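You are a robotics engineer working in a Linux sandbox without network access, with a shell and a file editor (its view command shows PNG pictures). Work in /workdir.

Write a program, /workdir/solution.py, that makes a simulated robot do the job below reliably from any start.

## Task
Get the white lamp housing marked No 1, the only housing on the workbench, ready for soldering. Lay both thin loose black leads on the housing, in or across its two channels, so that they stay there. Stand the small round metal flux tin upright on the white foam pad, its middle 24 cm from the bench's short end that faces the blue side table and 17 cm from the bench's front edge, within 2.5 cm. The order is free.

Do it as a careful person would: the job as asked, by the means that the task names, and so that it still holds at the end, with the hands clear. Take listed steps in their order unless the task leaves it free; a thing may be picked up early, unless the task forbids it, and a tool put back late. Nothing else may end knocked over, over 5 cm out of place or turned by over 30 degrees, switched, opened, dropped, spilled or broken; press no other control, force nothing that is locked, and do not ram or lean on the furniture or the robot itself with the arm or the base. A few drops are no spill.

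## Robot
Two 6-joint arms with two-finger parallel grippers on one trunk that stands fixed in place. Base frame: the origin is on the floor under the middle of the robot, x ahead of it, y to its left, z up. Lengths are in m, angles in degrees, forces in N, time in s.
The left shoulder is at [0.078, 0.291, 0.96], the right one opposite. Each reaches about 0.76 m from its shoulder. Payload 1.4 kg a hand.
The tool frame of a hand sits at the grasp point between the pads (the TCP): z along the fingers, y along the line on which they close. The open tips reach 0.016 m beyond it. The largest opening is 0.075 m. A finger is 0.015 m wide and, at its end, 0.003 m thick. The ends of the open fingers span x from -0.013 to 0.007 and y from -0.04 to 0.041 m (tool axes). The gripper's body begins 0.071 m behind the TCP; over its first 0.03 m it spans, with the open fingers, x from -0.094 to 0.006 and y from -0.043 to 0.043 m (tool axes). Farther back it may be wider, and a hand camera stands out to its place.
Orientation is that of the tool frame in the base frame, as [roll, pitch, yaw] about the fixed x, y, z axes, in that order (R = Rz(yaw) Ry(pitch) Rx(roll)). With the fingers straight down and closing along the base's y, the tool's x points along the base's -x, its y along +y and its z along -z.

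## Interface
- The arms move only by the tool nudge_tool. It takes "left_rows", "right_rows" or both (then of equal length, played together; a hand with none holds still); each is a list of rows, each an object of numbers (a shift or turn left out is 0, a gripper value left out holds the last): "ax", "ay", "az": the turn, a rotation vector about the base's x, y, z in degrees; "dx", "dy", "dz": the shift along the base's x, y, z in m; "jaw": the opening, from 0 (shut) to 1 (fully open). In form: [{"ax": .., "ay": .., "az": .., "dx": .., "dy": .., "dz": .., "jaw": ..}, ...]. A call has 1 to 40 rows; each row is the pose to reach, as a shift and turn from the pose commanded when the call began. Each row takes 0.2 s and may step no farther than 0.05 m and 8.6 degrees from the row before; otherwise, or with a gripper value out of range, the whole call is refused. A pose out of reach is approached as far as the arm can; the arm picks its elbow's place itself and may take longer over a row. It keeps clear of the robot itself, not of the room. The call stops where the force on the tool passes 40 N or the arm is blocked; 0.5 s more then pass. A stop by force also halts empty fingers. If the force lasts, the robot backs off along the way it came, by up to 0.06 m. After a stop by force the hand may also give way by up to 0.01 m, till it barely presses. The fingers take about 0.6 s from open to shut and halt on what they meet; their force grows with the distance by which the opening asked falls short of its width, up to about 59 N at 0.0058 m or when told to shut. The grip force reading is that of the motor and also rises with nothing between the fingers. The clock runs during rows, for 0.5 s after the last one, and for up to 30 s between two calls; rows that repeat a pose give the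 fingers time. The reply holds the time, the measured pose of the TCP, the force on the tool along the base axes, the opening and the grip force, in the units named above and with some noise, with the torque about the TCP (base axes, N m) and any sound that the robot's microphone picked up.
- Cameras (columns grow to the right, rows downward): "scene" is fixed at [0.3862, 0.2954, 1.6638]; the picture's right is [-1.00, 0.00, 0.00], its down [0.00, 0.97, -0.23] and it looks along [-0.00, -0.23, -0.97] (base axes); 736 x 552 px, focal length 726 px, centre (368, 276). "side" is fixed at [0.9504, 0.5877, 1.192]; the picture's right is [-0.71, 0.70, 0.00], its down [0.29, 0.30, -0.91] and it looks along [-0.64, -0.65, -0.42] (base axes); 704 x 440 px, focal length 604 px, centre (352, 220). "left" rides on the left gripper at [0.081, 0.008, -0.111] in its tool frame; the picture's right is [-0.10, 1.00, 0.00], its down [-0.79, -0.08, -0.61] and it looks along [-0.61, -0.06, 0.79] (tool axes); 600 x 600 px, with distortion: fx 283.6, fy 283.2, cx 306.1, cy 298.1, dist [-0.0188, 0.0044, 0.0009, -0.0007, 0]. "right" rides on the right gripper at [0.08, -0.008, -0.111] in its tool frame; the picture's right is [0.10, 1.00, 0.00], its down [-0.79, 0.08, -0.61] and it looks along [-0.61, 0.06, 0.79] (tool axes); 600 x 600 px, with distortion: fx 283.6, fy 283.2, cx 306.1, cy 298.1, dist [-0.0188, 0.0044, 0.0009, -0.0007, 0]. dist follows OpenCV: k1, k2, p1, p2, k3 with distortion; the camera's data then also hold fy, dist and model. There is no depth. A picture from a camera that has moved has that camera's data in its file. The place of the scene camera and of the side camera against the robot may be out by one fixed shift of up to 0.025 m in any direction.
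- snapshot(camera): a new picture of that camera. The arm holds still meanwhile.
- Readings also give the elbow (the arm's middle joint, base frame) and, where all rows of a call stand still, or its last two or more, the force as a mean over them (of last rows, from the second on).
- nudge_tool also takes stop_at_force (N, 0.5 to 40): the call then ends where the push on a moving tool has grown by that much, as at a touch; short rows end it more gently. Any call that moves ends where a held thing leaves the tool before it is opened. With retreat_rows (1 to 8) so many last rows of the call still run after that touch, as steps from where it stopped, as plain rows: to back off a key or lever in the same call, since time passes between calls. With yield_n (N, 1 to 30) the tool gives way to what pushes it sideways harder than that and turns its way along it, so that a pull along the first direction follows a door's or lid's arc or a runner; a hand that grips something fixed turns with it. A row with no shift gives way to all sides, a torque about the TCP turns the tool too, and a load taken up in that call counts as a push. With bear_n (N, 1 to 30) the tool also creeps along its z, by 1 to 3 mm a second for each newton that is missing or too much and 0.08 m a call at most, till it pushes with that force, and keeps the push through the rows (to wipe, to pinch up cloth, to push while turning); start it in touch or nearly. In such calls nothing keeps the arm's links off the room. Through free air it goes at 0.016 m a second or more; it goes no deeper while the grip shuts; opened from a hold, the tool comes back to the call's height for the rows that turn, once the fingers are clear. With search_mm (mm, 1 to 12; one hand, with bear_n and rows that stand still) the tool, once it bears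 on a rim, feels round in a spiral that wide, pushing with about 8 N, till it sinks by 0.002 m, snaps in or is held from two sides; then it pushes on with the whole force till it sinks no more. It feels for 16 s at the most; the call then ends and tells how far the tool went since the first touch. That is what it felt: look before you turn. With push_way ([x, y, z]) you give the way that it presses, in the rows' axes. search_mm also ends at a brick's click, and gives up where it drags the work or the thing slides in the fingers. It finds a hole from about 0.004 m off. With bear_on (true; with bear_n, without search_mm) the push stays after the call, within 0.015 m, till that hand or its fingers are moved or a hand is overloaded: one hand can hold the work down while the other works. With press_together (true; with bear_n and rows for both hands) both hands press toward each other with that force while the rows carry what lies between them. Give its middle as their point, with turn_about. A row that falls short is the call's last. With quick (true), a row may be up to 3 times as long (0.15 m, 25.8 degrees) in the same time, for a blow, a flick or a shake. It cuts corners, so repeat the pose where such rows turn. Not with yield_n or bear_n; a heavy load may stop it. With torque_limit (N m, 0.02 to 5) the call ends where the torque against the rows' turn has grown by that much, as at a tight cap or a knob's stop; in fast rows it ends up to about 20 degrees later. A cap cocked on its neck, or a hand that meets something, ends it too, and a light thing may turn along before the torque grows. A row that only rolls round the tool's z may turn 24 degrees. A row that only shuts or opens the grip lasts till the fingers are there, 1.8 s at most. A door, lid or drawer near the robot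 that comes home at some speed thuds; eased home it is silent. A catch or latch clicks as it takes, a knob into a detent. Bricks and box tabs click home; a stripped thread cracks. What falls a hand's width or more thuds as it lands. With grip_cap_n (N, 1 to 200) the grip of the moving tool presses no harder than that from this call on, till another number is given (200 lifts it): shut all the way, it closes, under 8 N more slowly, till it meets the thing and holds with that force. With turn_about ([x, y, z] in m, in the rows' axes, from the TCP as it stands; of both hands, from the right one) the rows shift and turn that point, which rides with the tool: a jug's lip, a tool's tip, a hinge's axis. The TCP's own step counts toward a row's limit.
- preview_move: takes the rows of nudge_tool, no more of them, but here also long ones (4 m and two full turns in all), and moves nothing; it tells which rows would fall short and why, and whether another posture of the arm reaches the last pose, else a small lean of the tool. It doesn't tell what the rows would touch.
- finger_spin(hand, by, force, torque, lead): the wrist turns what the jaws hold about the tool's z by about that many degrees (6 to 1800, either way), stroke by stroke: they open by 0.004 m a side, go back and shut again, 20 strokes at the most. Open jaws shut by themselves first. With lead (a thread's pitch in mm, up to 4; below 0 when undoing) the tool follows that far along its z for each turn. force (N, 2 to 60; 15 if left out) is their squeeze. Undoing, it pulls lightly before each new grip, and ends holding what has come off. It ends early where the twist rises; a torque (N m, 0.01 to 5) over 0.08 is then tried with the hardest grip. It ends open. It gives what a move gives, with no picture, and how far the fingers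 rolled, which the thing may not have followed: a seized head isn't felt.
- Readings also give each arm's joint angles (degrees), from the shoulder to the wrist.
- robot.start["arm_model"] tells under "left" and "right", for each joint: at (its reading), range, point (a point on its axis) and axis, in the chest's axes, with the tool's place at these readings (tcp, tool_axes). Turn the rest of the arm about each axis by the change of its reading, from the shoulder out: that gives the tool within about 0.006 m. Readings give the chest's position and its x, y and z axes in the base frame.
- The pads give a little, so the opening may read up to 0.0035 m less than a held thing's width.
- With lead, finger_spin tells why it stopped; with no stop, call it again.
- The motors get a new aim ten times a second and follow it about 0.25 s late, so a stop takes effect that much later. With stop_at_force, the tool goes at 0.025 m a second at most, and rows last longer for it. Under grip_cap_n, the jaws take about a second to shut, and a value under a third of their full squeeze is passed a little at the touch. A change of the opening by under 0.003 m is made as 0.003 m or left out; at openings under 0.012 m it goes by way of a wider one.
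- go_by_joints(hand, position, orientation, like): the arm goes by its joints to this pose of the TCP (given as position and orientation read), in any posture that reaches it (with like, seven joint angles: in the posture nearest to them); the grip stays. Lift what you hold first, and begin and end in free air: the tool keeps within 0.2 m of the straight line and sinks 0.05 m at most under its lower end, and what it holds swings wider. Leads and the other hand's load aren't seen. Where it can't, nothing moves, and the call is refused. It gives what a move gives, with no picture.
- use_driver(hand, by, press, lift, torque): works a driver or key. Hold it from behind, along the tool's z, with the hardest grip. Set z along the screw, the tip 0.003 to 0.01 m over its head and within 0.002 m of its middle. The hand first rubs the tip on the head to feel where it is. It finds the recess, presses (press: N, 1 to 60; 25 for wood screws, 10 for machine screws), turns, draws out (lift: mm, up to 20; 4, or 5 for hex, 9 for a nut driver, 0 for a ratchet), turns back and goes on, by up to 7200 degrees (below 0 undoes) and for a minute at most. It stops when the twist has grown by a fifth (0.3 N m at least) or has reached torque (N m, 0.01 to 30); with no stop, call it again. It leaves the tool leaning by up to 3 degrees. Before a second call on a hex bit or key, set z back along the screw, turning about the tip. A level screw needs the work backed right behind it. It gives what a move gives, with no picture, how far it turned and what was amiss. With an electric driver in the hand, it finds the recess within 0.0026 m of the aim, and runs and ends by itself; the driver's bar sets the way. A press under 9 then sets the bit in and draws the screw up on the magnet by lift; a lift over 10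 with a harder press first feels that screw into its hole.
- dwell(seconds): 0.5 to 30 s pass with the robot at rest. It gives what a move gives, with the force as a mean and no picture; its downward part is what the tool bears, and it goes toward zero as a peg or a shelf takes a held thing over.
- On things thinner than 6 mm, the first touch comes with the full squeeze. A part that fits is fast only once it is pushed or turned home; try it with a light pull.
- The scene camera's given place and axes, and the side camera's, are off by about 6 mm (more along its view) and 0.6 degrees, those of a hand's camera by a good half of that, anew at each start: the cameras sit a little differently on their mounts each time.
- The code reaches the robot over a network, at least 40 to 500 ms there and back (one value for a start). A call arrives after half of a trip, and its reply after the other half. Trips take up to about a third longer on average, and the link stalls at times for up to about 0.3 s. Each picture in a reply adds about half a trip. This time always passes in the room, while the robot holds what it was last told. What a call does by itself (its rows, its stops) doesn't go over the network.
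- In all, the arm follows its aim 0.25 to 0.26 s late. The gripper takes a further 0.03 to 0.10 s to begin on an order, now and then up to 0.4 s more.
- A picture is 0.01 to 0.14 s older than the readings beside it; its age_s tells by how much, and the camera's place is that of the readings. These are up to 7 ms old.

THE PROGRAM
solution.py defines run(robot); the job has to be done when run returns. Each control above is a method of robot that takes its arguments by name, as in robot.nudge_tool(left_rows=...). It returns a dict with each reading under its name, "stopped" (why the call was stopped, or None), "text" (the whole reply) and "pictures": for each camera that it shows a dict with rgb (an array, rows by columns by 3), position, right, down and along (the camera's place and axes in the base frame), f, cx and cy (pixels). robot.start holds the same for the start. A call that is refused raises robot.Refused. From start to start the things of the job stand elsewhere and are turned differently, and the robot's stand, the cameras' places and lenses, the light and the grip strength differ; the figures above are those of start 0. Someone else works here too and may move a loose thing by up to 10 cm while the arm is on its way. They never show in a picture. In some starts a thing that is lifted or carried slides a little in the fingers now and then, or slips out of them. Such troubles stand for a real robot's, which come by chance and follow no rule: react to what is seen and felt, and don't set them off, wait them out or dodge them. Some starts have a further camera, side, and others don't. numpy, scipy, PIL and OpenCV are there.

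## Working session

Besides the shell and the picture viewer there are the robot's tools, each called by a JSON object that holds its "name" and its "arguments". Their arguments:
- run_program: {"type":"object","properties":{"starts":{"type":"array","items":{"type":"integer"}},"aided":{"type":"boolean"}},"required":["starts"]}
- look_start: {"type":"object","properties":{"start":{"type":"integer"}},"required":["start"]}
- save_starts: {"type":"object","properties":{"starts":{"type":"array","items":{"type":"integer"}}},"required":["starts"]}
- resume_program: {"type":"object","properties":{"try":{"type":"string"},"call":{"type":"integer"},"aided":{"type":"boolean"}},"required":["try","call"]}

Start 0 reads:
time_s: 0.0
left_position: [0.2958, 0.1555, 1.0025]
left_orientation: [-179.9, 0.2, 180.0]
left_force: [0.2, -0.3, -0.4]
left_wrist_torque: [-0.01, -0.02, -0.02]
left_opening: 0.0749
left_grasp_force: 0.1
left_joint angles: [27.3, 9.3, 0.0, 89.3, 81.1, 90.0, 27.3]
left_elbow: [0.1162, 0.2709, 1.2209]
right_position: [0.2671, -0.0579, 0.9505]
right_orientation: [-179.9, 0.3, -179.8]
right_force: [-0.3, -0.6, -0.4]
right_wrist_torque: [-0.02, -0.04, -0.02]
right_opening: 0.0749
right_grasp_force: 0.0
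right_joint angles: [44.1, 16.9, 0.0, 91.8, 71.1, 90.3, 43.9]
right_elbow: [0.13, -0.2331, 1.2131]
chest position: [0.0001, 0.0, 0.96]
chest axes: [[1.0, 0.0, 0.0], [0.0, 1.0, 0.0], [0.0, 0.0, 1.0]]
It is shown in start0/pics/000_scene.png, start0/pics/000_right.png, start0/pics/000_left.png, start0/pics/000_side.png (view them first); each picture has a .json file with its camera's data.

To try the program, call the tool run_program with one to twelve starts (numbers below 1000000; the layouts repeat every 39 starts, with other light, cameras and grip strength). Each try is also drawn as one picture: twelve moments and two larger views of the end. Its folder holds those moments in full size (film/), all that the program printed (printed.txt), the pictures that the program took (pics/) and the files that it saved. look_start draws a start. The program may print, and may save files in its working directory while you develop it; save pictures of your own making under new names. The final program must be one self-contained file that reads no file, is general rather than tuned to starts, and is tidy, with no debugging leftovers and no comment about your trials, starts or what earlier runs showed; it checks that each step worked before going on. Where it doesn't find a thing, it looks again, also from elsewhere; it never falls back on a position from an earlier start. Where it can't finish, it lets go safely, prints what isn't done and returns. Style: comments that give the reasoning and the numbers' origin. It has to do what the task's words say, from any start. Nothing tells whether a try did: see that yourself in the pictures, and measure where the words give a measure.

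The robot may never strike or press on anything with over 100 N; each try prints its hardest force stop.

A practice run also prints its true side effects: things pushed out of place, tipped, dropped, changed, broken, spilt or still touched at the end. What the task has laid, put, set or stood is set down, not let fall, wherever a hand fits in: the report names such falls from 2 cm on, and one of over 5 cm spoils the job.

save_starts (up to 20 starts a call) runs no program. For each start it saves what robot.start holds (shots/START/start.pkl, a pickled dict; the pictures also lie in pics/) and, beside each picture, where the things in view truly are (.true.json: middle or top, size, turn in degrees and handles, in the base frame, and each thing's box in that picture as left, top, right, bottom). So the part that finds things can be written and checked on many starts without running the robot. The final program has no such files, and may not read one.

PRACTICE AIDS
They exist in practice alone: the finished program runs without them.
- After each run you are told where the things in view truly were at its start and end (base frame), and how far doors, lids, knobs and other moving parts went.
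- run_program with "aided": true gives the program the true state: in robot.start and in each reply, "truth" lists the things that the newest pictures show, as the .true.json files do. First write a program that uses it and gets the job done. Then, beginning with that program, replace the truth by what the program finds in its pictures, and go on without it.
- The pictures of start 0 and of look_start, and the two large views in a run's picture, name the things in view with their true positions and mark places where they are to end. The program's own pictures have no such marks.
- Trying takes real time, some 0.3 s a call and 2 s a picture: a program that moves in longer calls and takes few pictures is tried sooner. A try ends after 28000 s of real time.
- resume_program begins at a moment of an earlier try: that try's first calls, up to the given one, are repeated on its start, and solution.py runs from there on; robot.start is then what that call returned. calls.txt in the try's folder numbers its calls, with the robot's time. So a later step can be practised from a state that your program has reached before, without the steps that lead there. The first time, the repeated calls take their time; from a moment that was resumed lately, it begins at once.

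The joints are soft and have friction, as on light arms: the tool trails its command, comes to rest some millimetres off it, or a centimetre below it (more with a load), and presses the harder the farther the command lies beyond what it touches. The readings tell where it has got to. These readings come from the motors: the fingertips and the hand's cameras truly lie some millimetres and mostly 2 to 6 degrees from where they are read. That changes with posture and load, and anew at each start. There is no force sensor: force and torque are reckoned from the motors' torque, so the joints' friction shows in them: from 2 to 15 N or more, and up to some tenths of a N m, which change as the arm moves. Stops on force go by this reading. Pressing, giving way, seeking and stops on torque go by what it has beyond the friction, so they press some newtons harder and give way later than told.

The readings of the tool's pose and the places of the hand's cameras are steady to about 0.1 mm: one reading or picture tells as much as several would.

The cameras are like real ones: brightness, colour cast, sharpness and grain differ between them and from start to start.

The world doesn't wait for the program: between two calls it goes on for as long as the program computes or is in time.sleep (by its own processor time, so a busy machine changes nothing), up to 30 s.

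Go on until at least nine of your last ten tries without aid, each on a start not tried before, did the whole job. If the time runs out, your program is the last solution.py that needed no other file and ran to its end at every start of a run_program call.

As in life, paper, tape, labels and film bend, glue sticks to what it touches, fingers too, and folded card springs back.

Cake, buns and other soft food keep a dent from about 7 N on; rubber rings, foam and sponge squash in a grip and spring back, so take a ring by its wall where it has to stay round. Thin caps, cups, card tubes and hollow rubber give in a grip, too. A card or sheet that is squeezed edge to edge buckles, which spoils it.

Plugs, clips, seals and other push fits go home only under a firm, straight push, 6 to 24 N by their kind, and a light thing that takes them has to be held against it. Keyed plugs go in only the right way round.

```bash
cd /workdir; ls -laR . | head -50; cat start0/pics/*.json; nproc; free -g; python3 -c "import numpy, scipy, cv2, PIL; print(numpy.__version__, scipy.__version__, cv2.__version__, PIL.__version__)"; python3 --version
```

```text
.:
total 16
drwxr-xr-x  4 agent agent 4096 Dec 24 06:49 .
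drwxr-xr-x 22 root  root  4096 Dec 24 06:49 ..
drwxr-xr-x  2 agent agent 4096 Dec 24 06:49 pics
drwxr-xr-x  3 agent agent 4096 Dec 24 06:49 start0

./pics:
total 8
drwxr-xr-x 2 agent agent 4096 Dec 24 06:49 .
drwxr-xr-x 4 agent agent 4096 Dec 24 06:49 ..

./start0:
total 12
drwxr-xr-x 3 agent agent 4096 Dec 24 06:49 .
drwxr-xr-x 4 agent agent 4096 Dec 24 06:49 ..
drwxr-xr-x 2 agent agent 4096 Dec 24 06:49 pics

./start0/pics:
total 2200
drwxr-xr-x 2 agent agent   4096 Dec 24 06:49 .
drwxr-xr-x 3 agent agent   4096 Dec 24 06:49 ..
-rw-r--r-- 1 agent agent    279 Jan  1  1970 000_left.json
-rw-r--r-- 1 agent agent 487129 Jan  1  1970 000_left.png
-rw-r--r-- 1 agent agent    278 Jan  1  1970 000_right.json
-rw-r--r-- 1 agent agent 554940 Jan  1  1970 000_right.png
-rw-r--r-- 1 agent agent    195 Jan  1  1970 000_scene.json
-rw-r--r-- 1 agent agent 641099 Jan  1  1970 000_scene.png
-rw-r--r-- 1 agent agent    191 Jan  1  1970 000_side.json
-rw-r--r-- 1 agent agent 538765 Jan  1  1970 000_side.png
{"position": [0.2146, 0.1637, 1.1121], "right": [0.0981, 0.9952, -0.0006], "down": [0.7843, -0.0769, 0.6157], "along": [0.6126, -0.0608, -0.7881], "f": 283.6, "cx": 306.1, "cy": 298.1, "fy": 283.2, "dist": [-0.0188, 0.0044, 0.0009, -0.0007, 0], "model": "radial", "age_s": 0.027}{"position": [0.1855, -0.0657, 1.0601], "right": [-0.1004, 0.9949, -0.0012], "down": [0.783, 0.0798, 0.6168], "along": [0.6138, 0.0611, -0.7871], "f": 283.6, "cx": 306.1, "cy": 298.1, "fy": 283.2, "dist": [-0.0188, 0.0044, 0.0009, -0.0007, 0], "model": "radial", "age_s": 0.028}{"position": [0.3862, 0.2954, 1.6638], "right": [-1.0, 0.0029, 0.0], "down": [0.0028, 0.9729, -0.2311], "along": [-0.0007, -0.2311, -0.9729], "f": 726.2, "cx": 368.0, "cy": 276.0, "age_s": 0.036}{"position": [0.9504, 0.5877, 1.192], "right":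 [-0.7131, 0.701, 0.0], "down": [0.295, 0.3, -0.9072], "along": [-0.636, -0.6469, -0.4207], "f": 604.4, "cx": 352.0, "cy": 220.0, "age_s": 0.029}2
               total        used        free      shared  buff/cache   available
Mem:               3           0           3           0           0           3
Swap:              0           0           0
2.3.5 1.16.1 4.12.0 12.3.0
Python 3.13.15
```

View /workdir/start0/pics/000_scene.png

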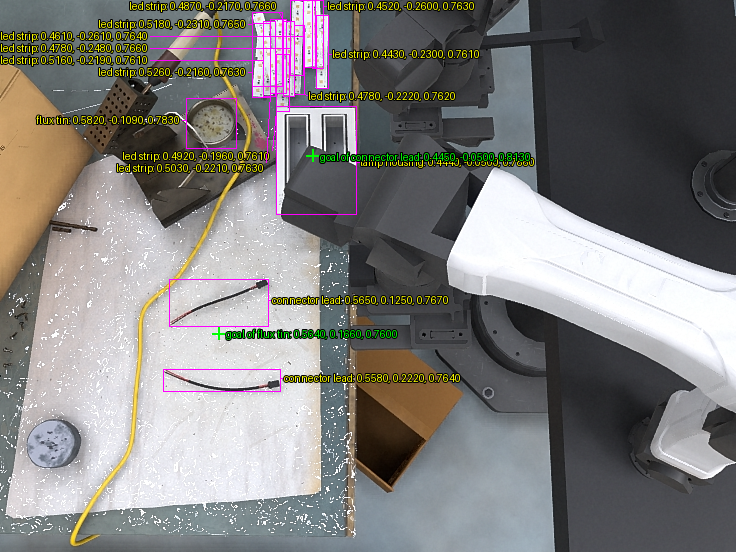

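View /workdir/start0/pics/000_right.png

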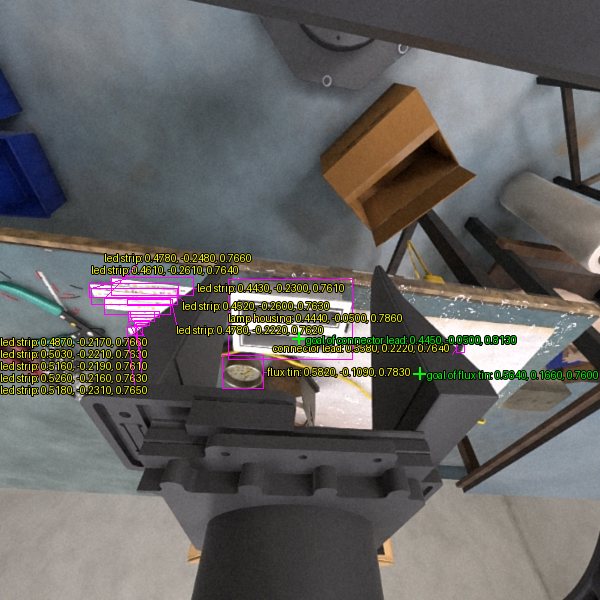

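View /workdir/start0/pics/000_left.png

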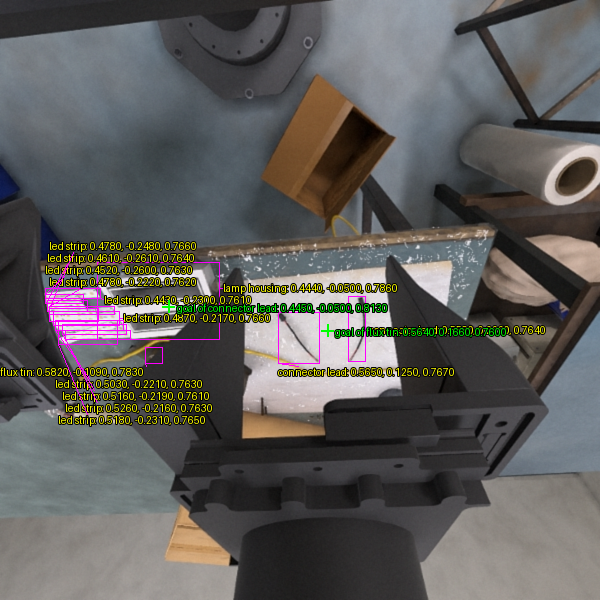

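View /workdir/start0/pics/000_side.png

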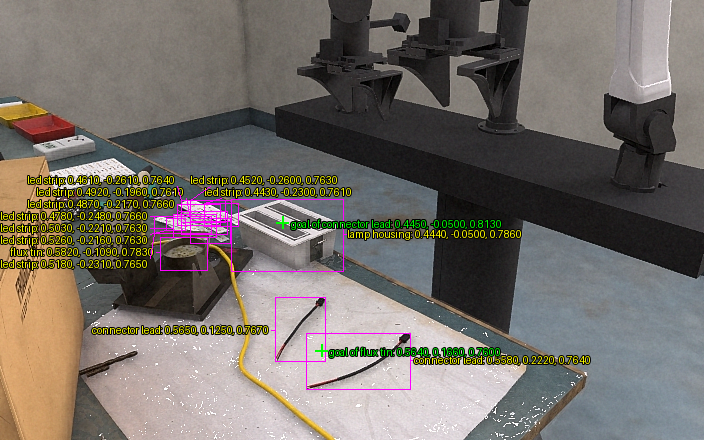

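{"name": "save_starts", "arguments": {"starts": [0,1,2,3,4,5,6,7,8,9,10,11,12,13,14,15,16,17,18,19]}}

```text
shots/0: start.pkl, pics/000_scene.true.json, pics/000_right.true.json, pics/000_left.true.json, pics/000_side.true.json
shots/1: start.pkl, pics/000_scene.true.json, pics/000_right.true.json, pics/000_left.true.json, pics/000_side.true.json
shots/2: start.pkl, pics/000_scene.true.json, pics/000_right.true.json, pics/000_left.true.json, pics/000_side.true.json
shots/3: start.pkl, pics/000_scene.true.json, pics/000_right.true.json, pics/000_left.true.json, pics/000_side.true.json
shots/4: start.pkl, pics/000_scene.true.json, pics/000_right.true.json, pics/000_left.true.json, pics/000_side.true.json
shots/5: start.pkl, pics/000_scene.true.json, pics/000_right.true.json, pics/000_left.true.json, pics/000_side.true.json
shots/6: start.pkl, pics/000_scene.true.json, pics/000_right.true.json, pics/000_left.true.json, pics/000_side.true.json
shots/7: start.pkl, pics/000_scene.true.json, pics/000_right.true.json, pics/000_left.true.json, pics/000_side.true.json
shots/8: start.pkl, pics/000_scene.true.json, pics/000_right.true.json, pics/000_left.true.json, pics/000_side.true.json
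shots/9: start.pkl, pics/000_scene.true.json, pics/000_right.true.json, pics/000_left.true.json, pics/000_side.true.json
shots/10: start.pkl, pics/000_scene.true.json, pics/000_right.true.json, pics/000_left.true.json, pics/000_side.true.json
shots/11: start.pkl, pics/000_scene.true.json, pics/000_right.true.json, pics/000_left.true.json, pics/000_side.true.json
shots/12: start.pkl, pics/000_scene.true.json, pics/000_right.true.json, pics/000_left.true.json, pics/000_side.true.json
shots/13: start.pkl, pics/000_scene.true.json, pics/000_right.true.json, pics/000_left.true.json, pics/000_side.true.json
shots/14: start.pkl, pics/000_scene.true.json, pics/000_right.true.json, pics/000_left.true.json, pics/000_side.true.json
shots/15: start.pkl, pics/000_scene.true.json, pics/000_right.true.json, pics/000_left.true.json, pics/000_side.true.json
shots/16: start.pkl, pics/000_scene.true.json, pics/000_right.true.json, pics/000_left.true.json, pics/000_side.true.json
shots/17: start.pkl, pics/000_scene.true.json, pics/000_right.true.json, pics/000_left.true.json, pics/000_side.true.json
shots/18: start.pkl, pics/000_scene.true.json, pics/000_right.true.json, pics/000_left.true.json, pics/000_side.true.json
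shots/19: start.pkl, pics/000_scene.true.json, pics/000_right.true.json, pics/000_left.true.json, pics/000_side.true.json
```

```bash
cd /workdir; ls shots/0 shots/0/pics; cat shots/0/pics/000_scene.true.json; python3 -c "
import pickle
d=pickle.load(open('shots/0/start.pkl','rb'))
for k,v in d.items():
    if k=='pictures':
        for c,p in v.items(): print(c,{a:(b if a!='rgb' else b.shape) for a,b in p.items()})
    else: print(k,':',v)
"
```

```text
shots/0:
pics
start.pkl

shots/0/pics:
000_left.json
000_left.png
000_left.true.json
000_right.json
000_right.png
000_right.true.json
000_scene.json
000_scene.png
000_scene.true.json
000_side.json
000_side.png
000_side.true.json
{"time_s": 0.0, "things": [{"name": "connector lead", "centre": [0.565, 0.125, 0.767], "size": [0.125, 0.057, 0.016], "yaw": 47.0, "tilt": 0, "foot_top_z": [0.761, 0.773], "box": [169, 279, 268, 326]}, {"name": "lamp housing", "centre": [0.444, -0.05, 0.786], "size": [0.154, 0.1, 0.049], "yaw": -88.0, "tilt": 2, "foot_top_z": [0.759, 0.813], "box": [276, 106, 356, 214]}, {"name": "connector lead", "centre": [0.558, 0.222, 0.764], "size": [0.148, 0.022, 0.006], "yaw": -4.0, "tilt": 0, "foot_top_z": [0.762, 0.767], "box": [163, 369, 280, 391]}, {"name": "flux tin", "centre": [0.582, -0.109, 0.783], "size": [0.065, 0.065, 0.023], "yaw": -70.0, "tilt": 0, "foot_top_z": [0.772, 0.795], "box": [186, 98, 236, 148]}, {"name": "white foam pad", "top": [0.56, 0.21, 0.762], "size": [0.3, 0.15], "yaw": -90.0}, {"name": "led strip", "centre": [0.443, -0.23, 0.761], "size": [0.112, 0.015, 0.002], "yaw": -90.0, "tilt": 0, "foot_top_z": [0.76, 0.762], "box": [316, 15, 328, 88]}, {"name": "led strip", "centre": [0.492, -0.196, 0.761], "size": [0.112, 0.015, 0.002], "yaw": 87.0, "tilt": 0, "foot_top_z": [0.76, 0.762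], "box": [276, 54, 289, 111]}, {"name": "led strip", "centre": [0.478, -0.222, 0.762], "size": [0.112, 0.015, 0.002], "yaw": -91.0, "tilt": 9, "foot_top_z": [0.76, 0.764], "box": [294, 25, 304, 94]}, {"name": "led strip", "centre": [0.487, -0.217, 0.766], "size": [0.112, 0.015, 0.002], "yaw": -90.0, "tilt": 9, "foot_top_z": [0.763, 0.768], "box": [283, 21, 294, 96]}, {"name": "led strip", "centre": [0.452, -0.26, 0.763], "size": [0.112, 0.015, 0.002], "yaw": 94.0, "tilt": 9, "foot_top_z": [0.76, 0.766], "box": [312, 0, 323, 68]}, {"name": "led strip", "centre": [0.461, -0.261, 0.764], "size": [0.112, 0.015, 0.002], "yaw": -88.0, "tilt": 5, "foot_top_z": [0.762, 0.766], "box": [303, 0, 315, 67]}, {"name": "led strip", "centre": [0.478, -0.248, 0.766], "size": [0.112, 0.015, 0.002], "yaw": -90.0, "tilt": 21, "foot_top_z": [0.762, 0.77], "box": [290, 0, 303, 75]}, {"name": "led strip", "centre": [0.503, -0.221, 0.763], "size": [0.112, 0.015, 0.002], "yaw": 89.0, "tilt": 0, "foot_top_z": [0.762, 0.764], "box": [270, 19, 286, 93]}, {"name": "led strip", "centre": [0.516, -0.219, 0.761], "size": [0.112, 0.015, 0.002], "yaw": -90.0, "tilt": 0, "foot_top_z": [0.76, 0.762], "box": [263, 21, 275, 96]}, {"name": "led strip", "centre": [0.526, -0.216, 0.763], "size": [0.112, 0.015, 0.002], "yaw": -92.0, "tilt": 0, "foot_top_z": [0.762, 0.764], "box": [252, 23, 270, 97]}, {"name": "led strip", "centre": [0.518, -0.231, 0.765], "size": [0.112, 0.015, 0.002], "yaw": 106.0, "tilt": 0, "foot_top_z": [0.764, 0.766], "box": [252, 12, 282, 86]}]}stopped : None
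text : time_s: 0.0
left_position: [0.2958, 0.1555, 1.0025]
left_orientation: [-179.9, 0.2, 180.0]
left_force: [0.2, -0.3, -0.4]
left_wrist_torque: [-0.01, -0.02, -0.02]
left_opening: 0.0749
left_grasp_force: 0.1
left_joint angles: [27.3, 9.3, 0.0, 89.3, 81.1, 90.0, 27.3]
left_elbow: [0.1162, 0.2709, 1.2209]
right_position: [0.2671, -0.0579, 0.9505]
right_orientation: [-179.9, 0.3, -179.8]
right_force: [-0.3, -0.6, -0.4]
right_wrist_torque: [-0.02, -0.04, -0.02]
right_opening: 0.0749
right_grasp_force: 0.0
right_joint angles: [44.1, 16.9, 0.0, 91.8, 71.1, 90.3, 43.9]
right_elbow: [0.13, -0.2331, 1.2131]
chest position: [0.0001, 0.0, 0.96]
chest axes: [[1.0, 0.0, 0.0], [0.0, 1.0, 0.0], [0.0, 0.0, 1.0]]
time_s : 0.0
left_position : [0.2958, 0.1555, 1.0025]
left_orientation : [-179.9, 0.2, 180.0]
left_force : [0.2, -0.3, -0.4]
left_wrist_torque : [-0.01, -0.02, -0.02]
left_opening : 0.0749
left_grasp_force : 0.1
left_joint angles : [27.3, 9.3, 0.0, 89.3, 81.1, 90.0, 27.3]
left_elbow : [0.1162, 0.2709, 1.2209]
right_position : [0.2671, -0.0579, 0.9505]
right_orientation : [-179.9, 0.3, -179.8]
right_force : [-0.3, -0.6, -0.4]
right_wrist_torque : [-0.02, -0.04, -0.02]
right_opening : 0.0749
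right_grasp_force : 0.0
right_joint angles : [44.1, 16.9, 0.0, 91.8, 71.1, 90.3, 43.9]
right_elbow : [0.13, -0.2331, 1.2131]
chest position : [0.0001, 0.0, 0.96]
chest axes : [[1.0, 0.0, 0.0], [0.0, 1.0, 0.0], [0.0, 0.0, 1.0]]
scene {'position': array([0.3862, 0.2954, 1.6638]), 'right': array([-1.    ,  0.0029,  0.    ]), 'down': array([ 0.0028,  0.9729, -0.2311]), 'along': array([-7.000e-04, -2.311e-01, -9.729e-01]), 'f': 726.2, 'cx': 368.0, 'cy': 276.0, 'age_s': 0.036, 'rgb': (552, 736, 3)}
right {'position': array([ 0.1855, -0.0657,  1.0601]), 'right': array([-0.1004,  0.9949, -0.0012]), 'down': array([0.783 , 0.0798, 0.6168]), 'along': array([ 0.6138,  0.0611, -0.7871]), 'f': 283.6, 'cx': 306.1, 'cy': 298.1, 'fy': 283.2, 'dist': array([-0.0188,  0.0044,  0.0009, -0.0007,  0.    ]), 'model': 'radial', 'age_s': 0.028, 'rgb': (600, 600, 3)}
left {'position': array([0.2146, 0.1637, 1.1121]), 'right': array([ 9.810e-02,  9.952e-01, -6.000e-04]), 'down': array([ 0.7843, -0.0769,  0.6157]), 'along': array([ 0.6126, -0.0608, -0.7881]), 'f': 283.6, 'cx': 306.1, 'cy': 298.1, 'fy': 283.2, 'dist': array([-0.0188,  0.0044,  0.0009, -0.0007,  0.    ]), 'model': 'radial', 'age_s': 0.027, 'rgb': (600, 600, 3)}
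side {'position': array([0.9504, 0.5877, 1.192 ]), 'right': array([-0.7131,  0.701 ,  0.    ]), 'down': array([ 0.295 ,  0.3   , -0.9072]), 'along': array([-0.636 , -0.6469, -0.4207]), 'f': 604.4, 'cx': 352.0, 'cy': 220.0, 'age_s': 0.029, 'rgb': (440, 704, 3)}
arm_model : {'left': {'at': [27.34, 9.29, 0.0, 89.34, 81.12, 90.03, 27.33], 'range': [[-148.0, 173.0], [-88.0, 118.0], [0.0, 0.0], [2.0, 175.0], [-88.0, 88.0], [2.0, 178.0], [-118.0, 118.0]], 'point': [[0.06, 0.3, -0.0409], [0.0778, 0.2908, 0.0], [0.0778, 0.2908, 0.0], [0.1156, 0.2712, 0.2605], [0.3388, 0.1558, 0.2831], [0.3742, 0.1376, 0.2093], [0.3392, 0.1557, 0.1738]], 'axis': [[0.0, 0.0, -1.0], [0.4593, 0.8883, 0.0], [0.0, 0.0, 0.0], [0.4593, 0.8883, 0.0], [0.4593, 0.8883, 0.0], [0.8883, -0.4593, 0.0044], [-0.0041, 0.0015, 1.0]], 'slides': [False, False, False, False, False, False, False], 'tcp': [0.2958, 0.1555, 0.0426], 'tool_axes': [[-1.0, 0.0003, -0.0041], [0.0003, 1.0, -0.0015], [0.0041, -0.0015, -1.0]]}, 'right': {'at': [44.1, 16.93, 0.0, 91.75, 71.12, 90.3, 43.92], 'range': [[-148.0, 173.0], [-88.0, 118.0], [0.0, 0.0], [2.0, 175.0], [-88.0, 88.0], [2.0, 178.0], [-118.0, 118.0]], 'point': [[0.06, -0.3, -0.0409], [0.0743, -0.2861, 0.0], [0.0743, -0.2861, 0.0], [0.1296, -0.2326, 0.2526], [0.31, -0.0577, 0.2309], [0.3386, -0.03, 0.1571], [0.3104, -0.0576, 0.1216]], 'axis': [[0.0, 0.0, 1.0], [-0.6959, 0.7182, 0.0], [0.0, 0.0, 0.0], [-0.6959, 0.7182, 0.0], [-0.6959, 0.7182, 0.0], [-0.7181, -0.6959, -0.0034], [0.0061, -0.0014, -1.0]], 'slides': [False, False, False, False, False, False, False], 'tcp': [0.2672, -0.0579, -0.0096], 'tool_axes': [[-1.0, -0.0031, -0.0061], [-0.0031, 1.0, -0.0014], [0.0061, -0.0014, -1.0]]}}
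```

{"name": "save_starts", "arguments": {"starts": [20,21,22,23,24,25,26,27,28,29,30,31,32,33,34,35,36,37,38,39]}}

```text
shots/20: start.pkl, pics/000_scene.true.json, pics/000_right.true.json, pics/000_left.true.json, pics/000_side.true.json
shots/21: start.pkl, pics/000_scene.true.json, pics/000_right.true.json, pics/000_left.true.json, pics/000_side.true.json
shots/22: start.pkl, pics/000_scene.true.json, pics/000_right.true.json, pics/000_left.true.json, pics/000_side.true.json
shots/23: start.pkl, pics/000_scene.true.json, pics/000_right.true.json, pics/000_left.true.json, pics/000_side.true.json
shots/24: start.pkl, pics/000_scene.true.json, pics/000_right.true.json, pics/000_left.true.json, pics/000_side.true.json
shots/25: start.pkl, pics/000_scene.true.json, pics/000_right.true.json, pics/000_left.true.json, pics/000_side.true.json
shots/26: start.pkl, pics/000_scene.true.json, pics/000_right.true.json, pics/000_left.true.json, pics/000_side.true.json
shots/27: start.pkl, pics/000_scene.true.json, pics/000_right.true.json, pics/000_left.true.json, pics/000_side.true.json
shots/28: start.pkl, pics/000_scene.true.json, pics/000_right.true.json, pics/000_left.true.json, pics/000_side.true.json
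shots/29: start.pkl, pics/000_scene.true.json, pics/000_right.true.json, pics/000_left.true.json, pics/000_side.true.json
shots/30: start.pkl, pics/000_scene.true.json, pics/000_right.true.json, pics/000_left.true.json, pics/000_side.true.json
shots/31: start.pkl, pics/000_scene.true.json, pics/000_right.true.json, pics/000_left.true.json, pics/000_side.true.json
shots/32: start.pkl, pics/000_scene.true.json, pics/000_right.true.json, pics/000_left.true.json, pics/000_side.true.json
shots/33: start.pkl, pics/000_scene.true.json, pics/000_right.true.json, pics/000_left.true.json, pics/000_side.true.json
shots/34: start.pkl, pics/000_scene.true.json, pics/000_right.true.json, pics/000_left.true.json, pics/000_side.true.json
shots/35: start.pkl, pics/000_scene.true.json, pics/000_right.true.json, pics/000_left.true.json, pics/000_side.true.json
shots/36: start.pkl, pics/000_scene.true.json, pics/000_right.true.json, pics/000_left.true.json, pics/000_side.true.json
shots/37: start.pkl, pics/000_scene.true.json, pics/000_right.true.json, pics/000_left.true.json, pics/000_side.true.json
shots/38: start.pkl, pics/000_scene.true.json, pics/000_right.true.json, pics/000_left.true.json, pics/000_side.true.json
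shots/39: start.pkl, pics/000_scene.true.json, pics/000_right.true.json, pics/000_left.true.json, pics/000_side.true.json
```

```bash
cd /workdir; mkdir -p dev view; cat > dev/summ.py <<'E'
import pickle, json, numpy as np, glob
from PIL import Image, ImageDraw
for s in range(40):
    d=pickle.load(open(f'shots/{s}/start.pkl','rb'))
    T={}
    things=[]
    for c in d['pictures']:
        for t in json.load(open(f'shots/{s}/pics/000_{c}.true.json'))['things']:
            key=(t['name'],tuple(t.get('centre',t.get('top'))))
            if key not in T: T[key]=t
    p=d['pictures']['scene']
    print(s,list(d['pictures']),'scene',p['position'],round(p['f']),p['along'],p['right'], 'chest',d['chest position'])
    print('    L',d['left_position'],'R',d['right_position'])
    for k,t in T.items():
        if t['name']!='led strip': print('      ',t['name'],t.get('centre',t.get('top')),t['size'],t['yaw'],t.get('tilt'),t.get('foot_top_z'))
E
python3 dev/summ.py | head -200
```

```text
0 ['scene', 'right', 'left', 'side'] scene [0.3862 0.2954 1.6638] 726 [-7.000e-04 -2.311e-01 -9.729e-01] [-1.      0.0029  0.    ] chest [0.0001, 0.0, 0.96]
    L [0.2958, 0.1555, 1.0025] R [0.2671, -0.0579, 0.9505]
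       connector lead [0.565, 0.125, 0.767] [0.125, 0.057, 0.016] 47.0 0 [0.761, 0.773]
       lamp housing [0.444, -0.05, 0.786] [0.154, 0.1, 0.049] -88.0 2 [0.759, 0.813]
       connector lead [0.558, 0.222, 0.764] [0.148, 0.022, 0.006] -4.0 0 [0.762, 0.767]
       flux tin [0.582, -0.109, 0.783] [0.065, 0.065, 0.023] -70.0 0 [0.772, 0.795]
       white foam pad [0.56, 0.21, 0.762] [0.3, 0.15] -90.0 None None
1 ['scene', 'right', 'left', 'side'] scene [0.4132 0.2621 1.7106] 758 [ 0.0055 -0.1859 -0.9826] [-0.9996 -0.0295  0.    ] chest [0.0001, -0.0001, 0.96]
    L [0.2502, 0.4777, 0.9831] R [0.321, -0.0954, 0.9507]
       connector lead [0.538, 0.107, 0.767] [0.125, 0.057, 0.016] 42.0 0 [0.761, 0.773]
       lamp housing [0.444, -0.05, 0.786] [0.154, 0.1, 0.049] -88.0 2 [0.759, 0.813]
       connector lead [0.64, 0.186, 0.764] [0.148, 0.022, 0.006] -179.0 0 [0.762, 0.767]
       flux tin [0.582, -0.109, 0.783] [0.065, 0.065, 0.023] -70.0 0 [0.772, 0.795]
       white foam pad [0.56, 0.21, 0.762] [0.3, 0.15] -90.0 None None
2 ['scene', 'right', 'left', 'side'] scene [0.5111 0.3583 1.625 ] 689 [-0.0618 -0.3568 -0.9321] [-0.9853  0.1706  0.    ] chest [-0.0, -0.0001, 0.9603]
    L [0.306, 0.1281, 0.9506] R [0.3553, -0.1694, 0.9503]
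       connector lead [0.613, 0.072, 0.767] [0.125, 0.057, 0.016] 66.0 0 [0.761, 0.773]
       lamp housing [0.494, -0.1, 0.786] [0.154, 0.1, 0.049] -88.0 2 [0.759, 0.813]
       connector lead [0.542, 0.163, 0.764] [0.148, 0.022, 0.006] -173.0 0 [0.762, 0.767]
       flux tin [0.632, -0.159, 0.783] [0.065, 0.065, 0.023] -70.0 0 [0.772, 0.795]
       white foam pad [0.61, 0.16, 0.762] [0.3, 0.15] -90.0 None None
3 ['scene', 'right', 'left', 'side'] scene [0.7109 0.1786 1.6211] 708 [-0.3948 -0.1781 -0.9013] [-0.4113  0.9115  0.    ] chest [0.0002, -0.0001, 0.96]
    L [0.2965, 0.1548, 0.9952] R [0.3578, -0.1634, 0.9506]
       connector lead [0.515, 0.073, 0.767] [0.125, 0.057, 0.016] 11.0 0 [0.761, 0.773]
       lamp housing [0.444, -0.05, 0.786] [0.154, 0.1, 0.049] -88.0 2 [0.759, 0.813]
       connector lead [0.497, 0.178, 0.764] [0.148, 0.022, 0.006] 150.0 0 [0.762, 0.767]
       flux tin [0.582, -0.109, 0.783] [0.065, 0.065, 0.023] -70.0 0 [0.772, 0.795]
       white foam pad [0.56, 0.21, 0.762] [0.3, 0.15] -90.0 None None
4 ['scene', 'right', 'left', 'side'] scene [0.664  0.1293 1.647 ] 714 [-0.3421 -0.044  -0.9386] [-0.1275  0.9918  0.    ] chest [-0.0, 0.0001, 0.9598]
    L [0.3339, 0.2085, 0.9771] R [0.3117, -0.1168, 0.9507]
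       connector lead [0.549, 0.075, 0.767] [0.125, 0.057, 0.016] -142.0 0 [0.761, 0.774]
       lamp housing [0.444, -0.05, 0.786] [0.154, 0.1, 0.049] -88.0 2 [0.759, 0.813]
       connector lead [0.489, 0.204, 0.764] [0.148, 0.022, 0.006] -92.0 0 [0.762, 0.767]
       flux tin [0.582, -0.109, 0.783] [0.065, 0.065, 0.023] -70.0 0 [0.772, 0.795]
       white foam pad [0.56, 0.21, 0.762] [0.3, 0.15] -90.0 None None
5 ['scene', 'right', 'left', 'side'] scene [0.6411 0.2443 1.6313] 647 [-0.3491 -0.2067 -0.914 ] [-0.5096  0.8604  0.    ] chest [0.0001, 0.0, 0.9601]
    L [0.3093, 0.2459, 0.9921] R [0.3178, -0.0926, 0.971]
       connector lead [0.468, 0.136, 0.767] [0.125, 0.057, 0.016] -153.0 0 [0.761, 0.773]
       lamp housing [0.394, 0.0, 0.786] [0.154, 0.1, 0.049] -88.0 2 [0.759, 0.813]
       connector lead [0.443, 0.336, 0.764] [0.148, 0.022, 0.006] -173.0 0 [0.762, 0.767]
       flux tin [0.532, -0.059, 0.783] [0.065, 0.065, 0.023] -70.0 0 [0.772, 0.795]
       white foam pad [0.51, 0.26, 0.762] [0.3, 0.15] -90.0 None None
       soldering iron [0.576, -0.1, 0.861] [0.215, 0.026, 0.026] 52.0 8 [0.833, 0.89]
6 ['scene', 'right', 'left', 'side'] scene [0.5308 0.1532 1.6783] 617 [-0.0882 -0.1595 -0.9832] [-0.8751  0.4839  0.    ] chest [-0.0001, 0.0001, 0.96]
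    L [0.3598, 0.1663, 0.9494] R [0.312, -0.1173, 0.9829]
       connector lead [0.541, 0.093, 0.767] [0.125, 0.057, 0.016] 36.0 0 [0.761, 0.773]
       lamp housing [0.444, -0.05, 0.786] [0.154, 0.1, 0.049] -88.0 2 [0.759, 0.813]
       connector lead [0.498, 0.266, 0.764] [0.148, 0.022, 0.006] 80.0 0 [0.762, 0.767]
       flux tin [0.582, -0.109, 0.783] [0.065, 0.065, 0.023] -70.0 0 [0.772, 0.795]
       white foam pad [0.56, 0.21, 0.762] [0.3, 0.15] -90.0 None None
7 ['scene', 'right', 'left', 'side'] scene [0.5178 0.2961 1.652 ] 602 [-0.1195 -0.2564 -0.9592] [-0.9063  0.4226  0.    ] chest [-0.0001, 0.0, 0.9601]
    L [0.3328, 0.211, 0.9503] R [0.2689, -0.0454, 0.9506]
       connector lead [0.512, 0.132, 0.767] [0.125, 0.057, 0.016] 40.0 0 [0.761, 0.773]
       lamp housing [0.394, 0.0, 0.786] [0.154, 0.1, 0.049] -88.0 2 [0.759, 0.813]
       connector lead [0.581, 0.244, 0.766] [0.148, 0.022, 0.006] -155.0 0 [0.761, 0.771]
       flux tin [0.532, -0.059, 0.783] [0.065, 0.065, 0.023] -70.0 0 [0.772, 0.795]
       white foam pad [0.51, 0.26, 0.762] [0.3, 0.15] -90.0 None None
8 ['scene', 'right', 'left', 'side'] scene [ 0.4143 -0.16    1.6381] 758 [ 0.0707  0.3051 -0.9497] [ 0.9742 -0.2257  0.    ] chest [-0.0, 0.0, 0.9601]
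    L [0.3005, 0.147, 0.9915] R [0.3597, -0.1606, 0.9508]
       connector lead [0.557, 0.066, 0.767] [0.125, 0.057, 0.016] 16.0 0 [0.761, 0.773]
       lamp housing [0.494, -0.05, 0.786] [0.154, 0.1, 0.049] -88.0 2 [0.759, 0.813]
       connector lead [0.549, 0.152, 0.764] [0.148, 0.022, 0.006] -173.0 0 [0.762, 0.767]
       flux tin [0.632, -0.109, 0.783] [0.065, 0.065, 0.023] -70.0 0 [0.772, 0.795]
       white foam pad [0.61, 0.21, 0.762] [0.3, 0.15] -90.0 None None
9 ['scene', 'right', 'left', 'side'] scene [0.7428 0.2217 1.6336] 706 [-0.3749 -0.1701 -0.9113] [-0.4132  0.9106  0.    ] chest [-0.0, 0.0001, 0.96]
    L [0.2752, 0.1886, 1.0124] R [0.268, -0.0565, 0.9506]
       connector lead [0.596, 0.143, 0.766] [0.125, 0.057, 0.016] -146.0 0 [0.761, 0.771]
       lamp housing [0.494, 0.0, 0.786] [0.154, 0.1, 0.049] -88.0 2 [0.759, 0.813]
       connector lead [0.584, 0.189, 0.764] [0.148, 0.022, 0.006] 9.0 0 [0.762, 0.767]
       flux tin [0.632, -0.059, 0.783] [0.065, 0.065, 0.023] -70.0 0 [0.772, 0.795]
       white foam pad [0.61, 0.26, 0.762] [0.3, 0.15] -90.0 None None
10 ['scene', 'right', 'left', 'side'] scene [0.1853 0.1589 1.7011] 699 [ 0.333   0.0021 -0.9429] [ 0.0064 -1.      0.    ] chest [-0.0002, -0.0001, 0.9602]
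    L [0.2598, 0.4685, 0.9825] R [0.3532, -0.1748, 0.9506]
       connector lead [0.525, 0.118, 0.767] [0.125, 0.057, 0.016] 91.0 0 [0.761, 0.773]
       lamp housing [0.494, -0.1, 0.786] [0.154, 0.1, 0.049] -88.0 2 [0.759, 0.813]
       connector lead [0.604, 0.199, 0.764] [0.148, 0.022, 0.006] -80.0 0 [0.762, 0.767]
       flux tin [0.632, -0.159, 0.783] [0.065, 0.065, 0.023] -70.0 0 [0.772, 0.795]
       white foam pad [0.61, 0.16, 0.762] [0.3, 0.15] -90.0 None None
11 ['scene', 'right', 'left', 'side'] scene [0.6156 0.1    2.0205] 758 [-0.1819  0.0137 -0.9832] [0.0749 0.9972 0.    ] chest [0.0001, -0.0001, 0.96]
    L [0.362, 0.1539, 0.9512] R [0.3258, -0.0748, 0.9505]
       connector lead [0.524, 0.074, 0.767] [0.125, 0.057, 0.016] -150.0 0 [0.761, 0.773]
       lamp housing [0.444, -0.05, 0.786] [0.154, 0.1, 0.049] -88.0 2 [0.759, 0.813]
       connector lead [0.506, 0.225, 0.764] [0.148, 0.022, 0.006] 74.0 0 [0.762, 0.767]
       flux tin [0.582, -0.109, 0.783] [0.065, 0.065, 0.023] -70.0 0 [0.772, 0.795]
       white foam pad [0.56, 0.21, 0.762] [0.3, 0.15] -90.0 None NoneTraceback (most recent call last):
  File "/workdir/dev/summ.py", line 15, in <module>
    if t['name']!='led strip': print('      ',t['name'],t.get('centre',t.get('top')),t['size'],t['yaw'],t.get('tilt'),t.get('foot_top_z'))
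                                                                                     ~^^^^^^^^
KeyError: 'size'
```

```bash
cd /workdir; cat > dev/mont.py <<'E'
import pickle, sys
from PIL import Image, ImageDraw
def mont(ims,cols,out,w=None,labels=None):
    if w: ims=[i.resize((w,int(i.height*w/i.width)),Image.LANCZOS) for i in ims]
    W=max(i.width for i in ims);H=max(i.height for i in ims)
    rows=(len(ims)+cols-1)//cols
    M=Image.new('RGB',(W*cols,H*rows))
    for k,i in enumerate(ims):
        M.paste(i,((k%cols)*W,(k//cols)*H))
        if labels: ImageDraw.Draw(M).text(((k%cols)*W+4,(k//cols)*H+4),str(labels[k]),fill=(255,255,0))
    M.save(out)
if __name__=='__main__':
    for b in range(0,40,9):
        ss=list(range(b,min(b+9,40)))
        mont([Image.fromarray(pickle.load(open(f'shots/{s}/start.pkl','rb'))['pictures']['scene']['rgb']) for s in ss],3,f'view/scene{b}.png',w=600,labels=ss)
E
python3 dev/mont.py
```

```text
(no output)
```

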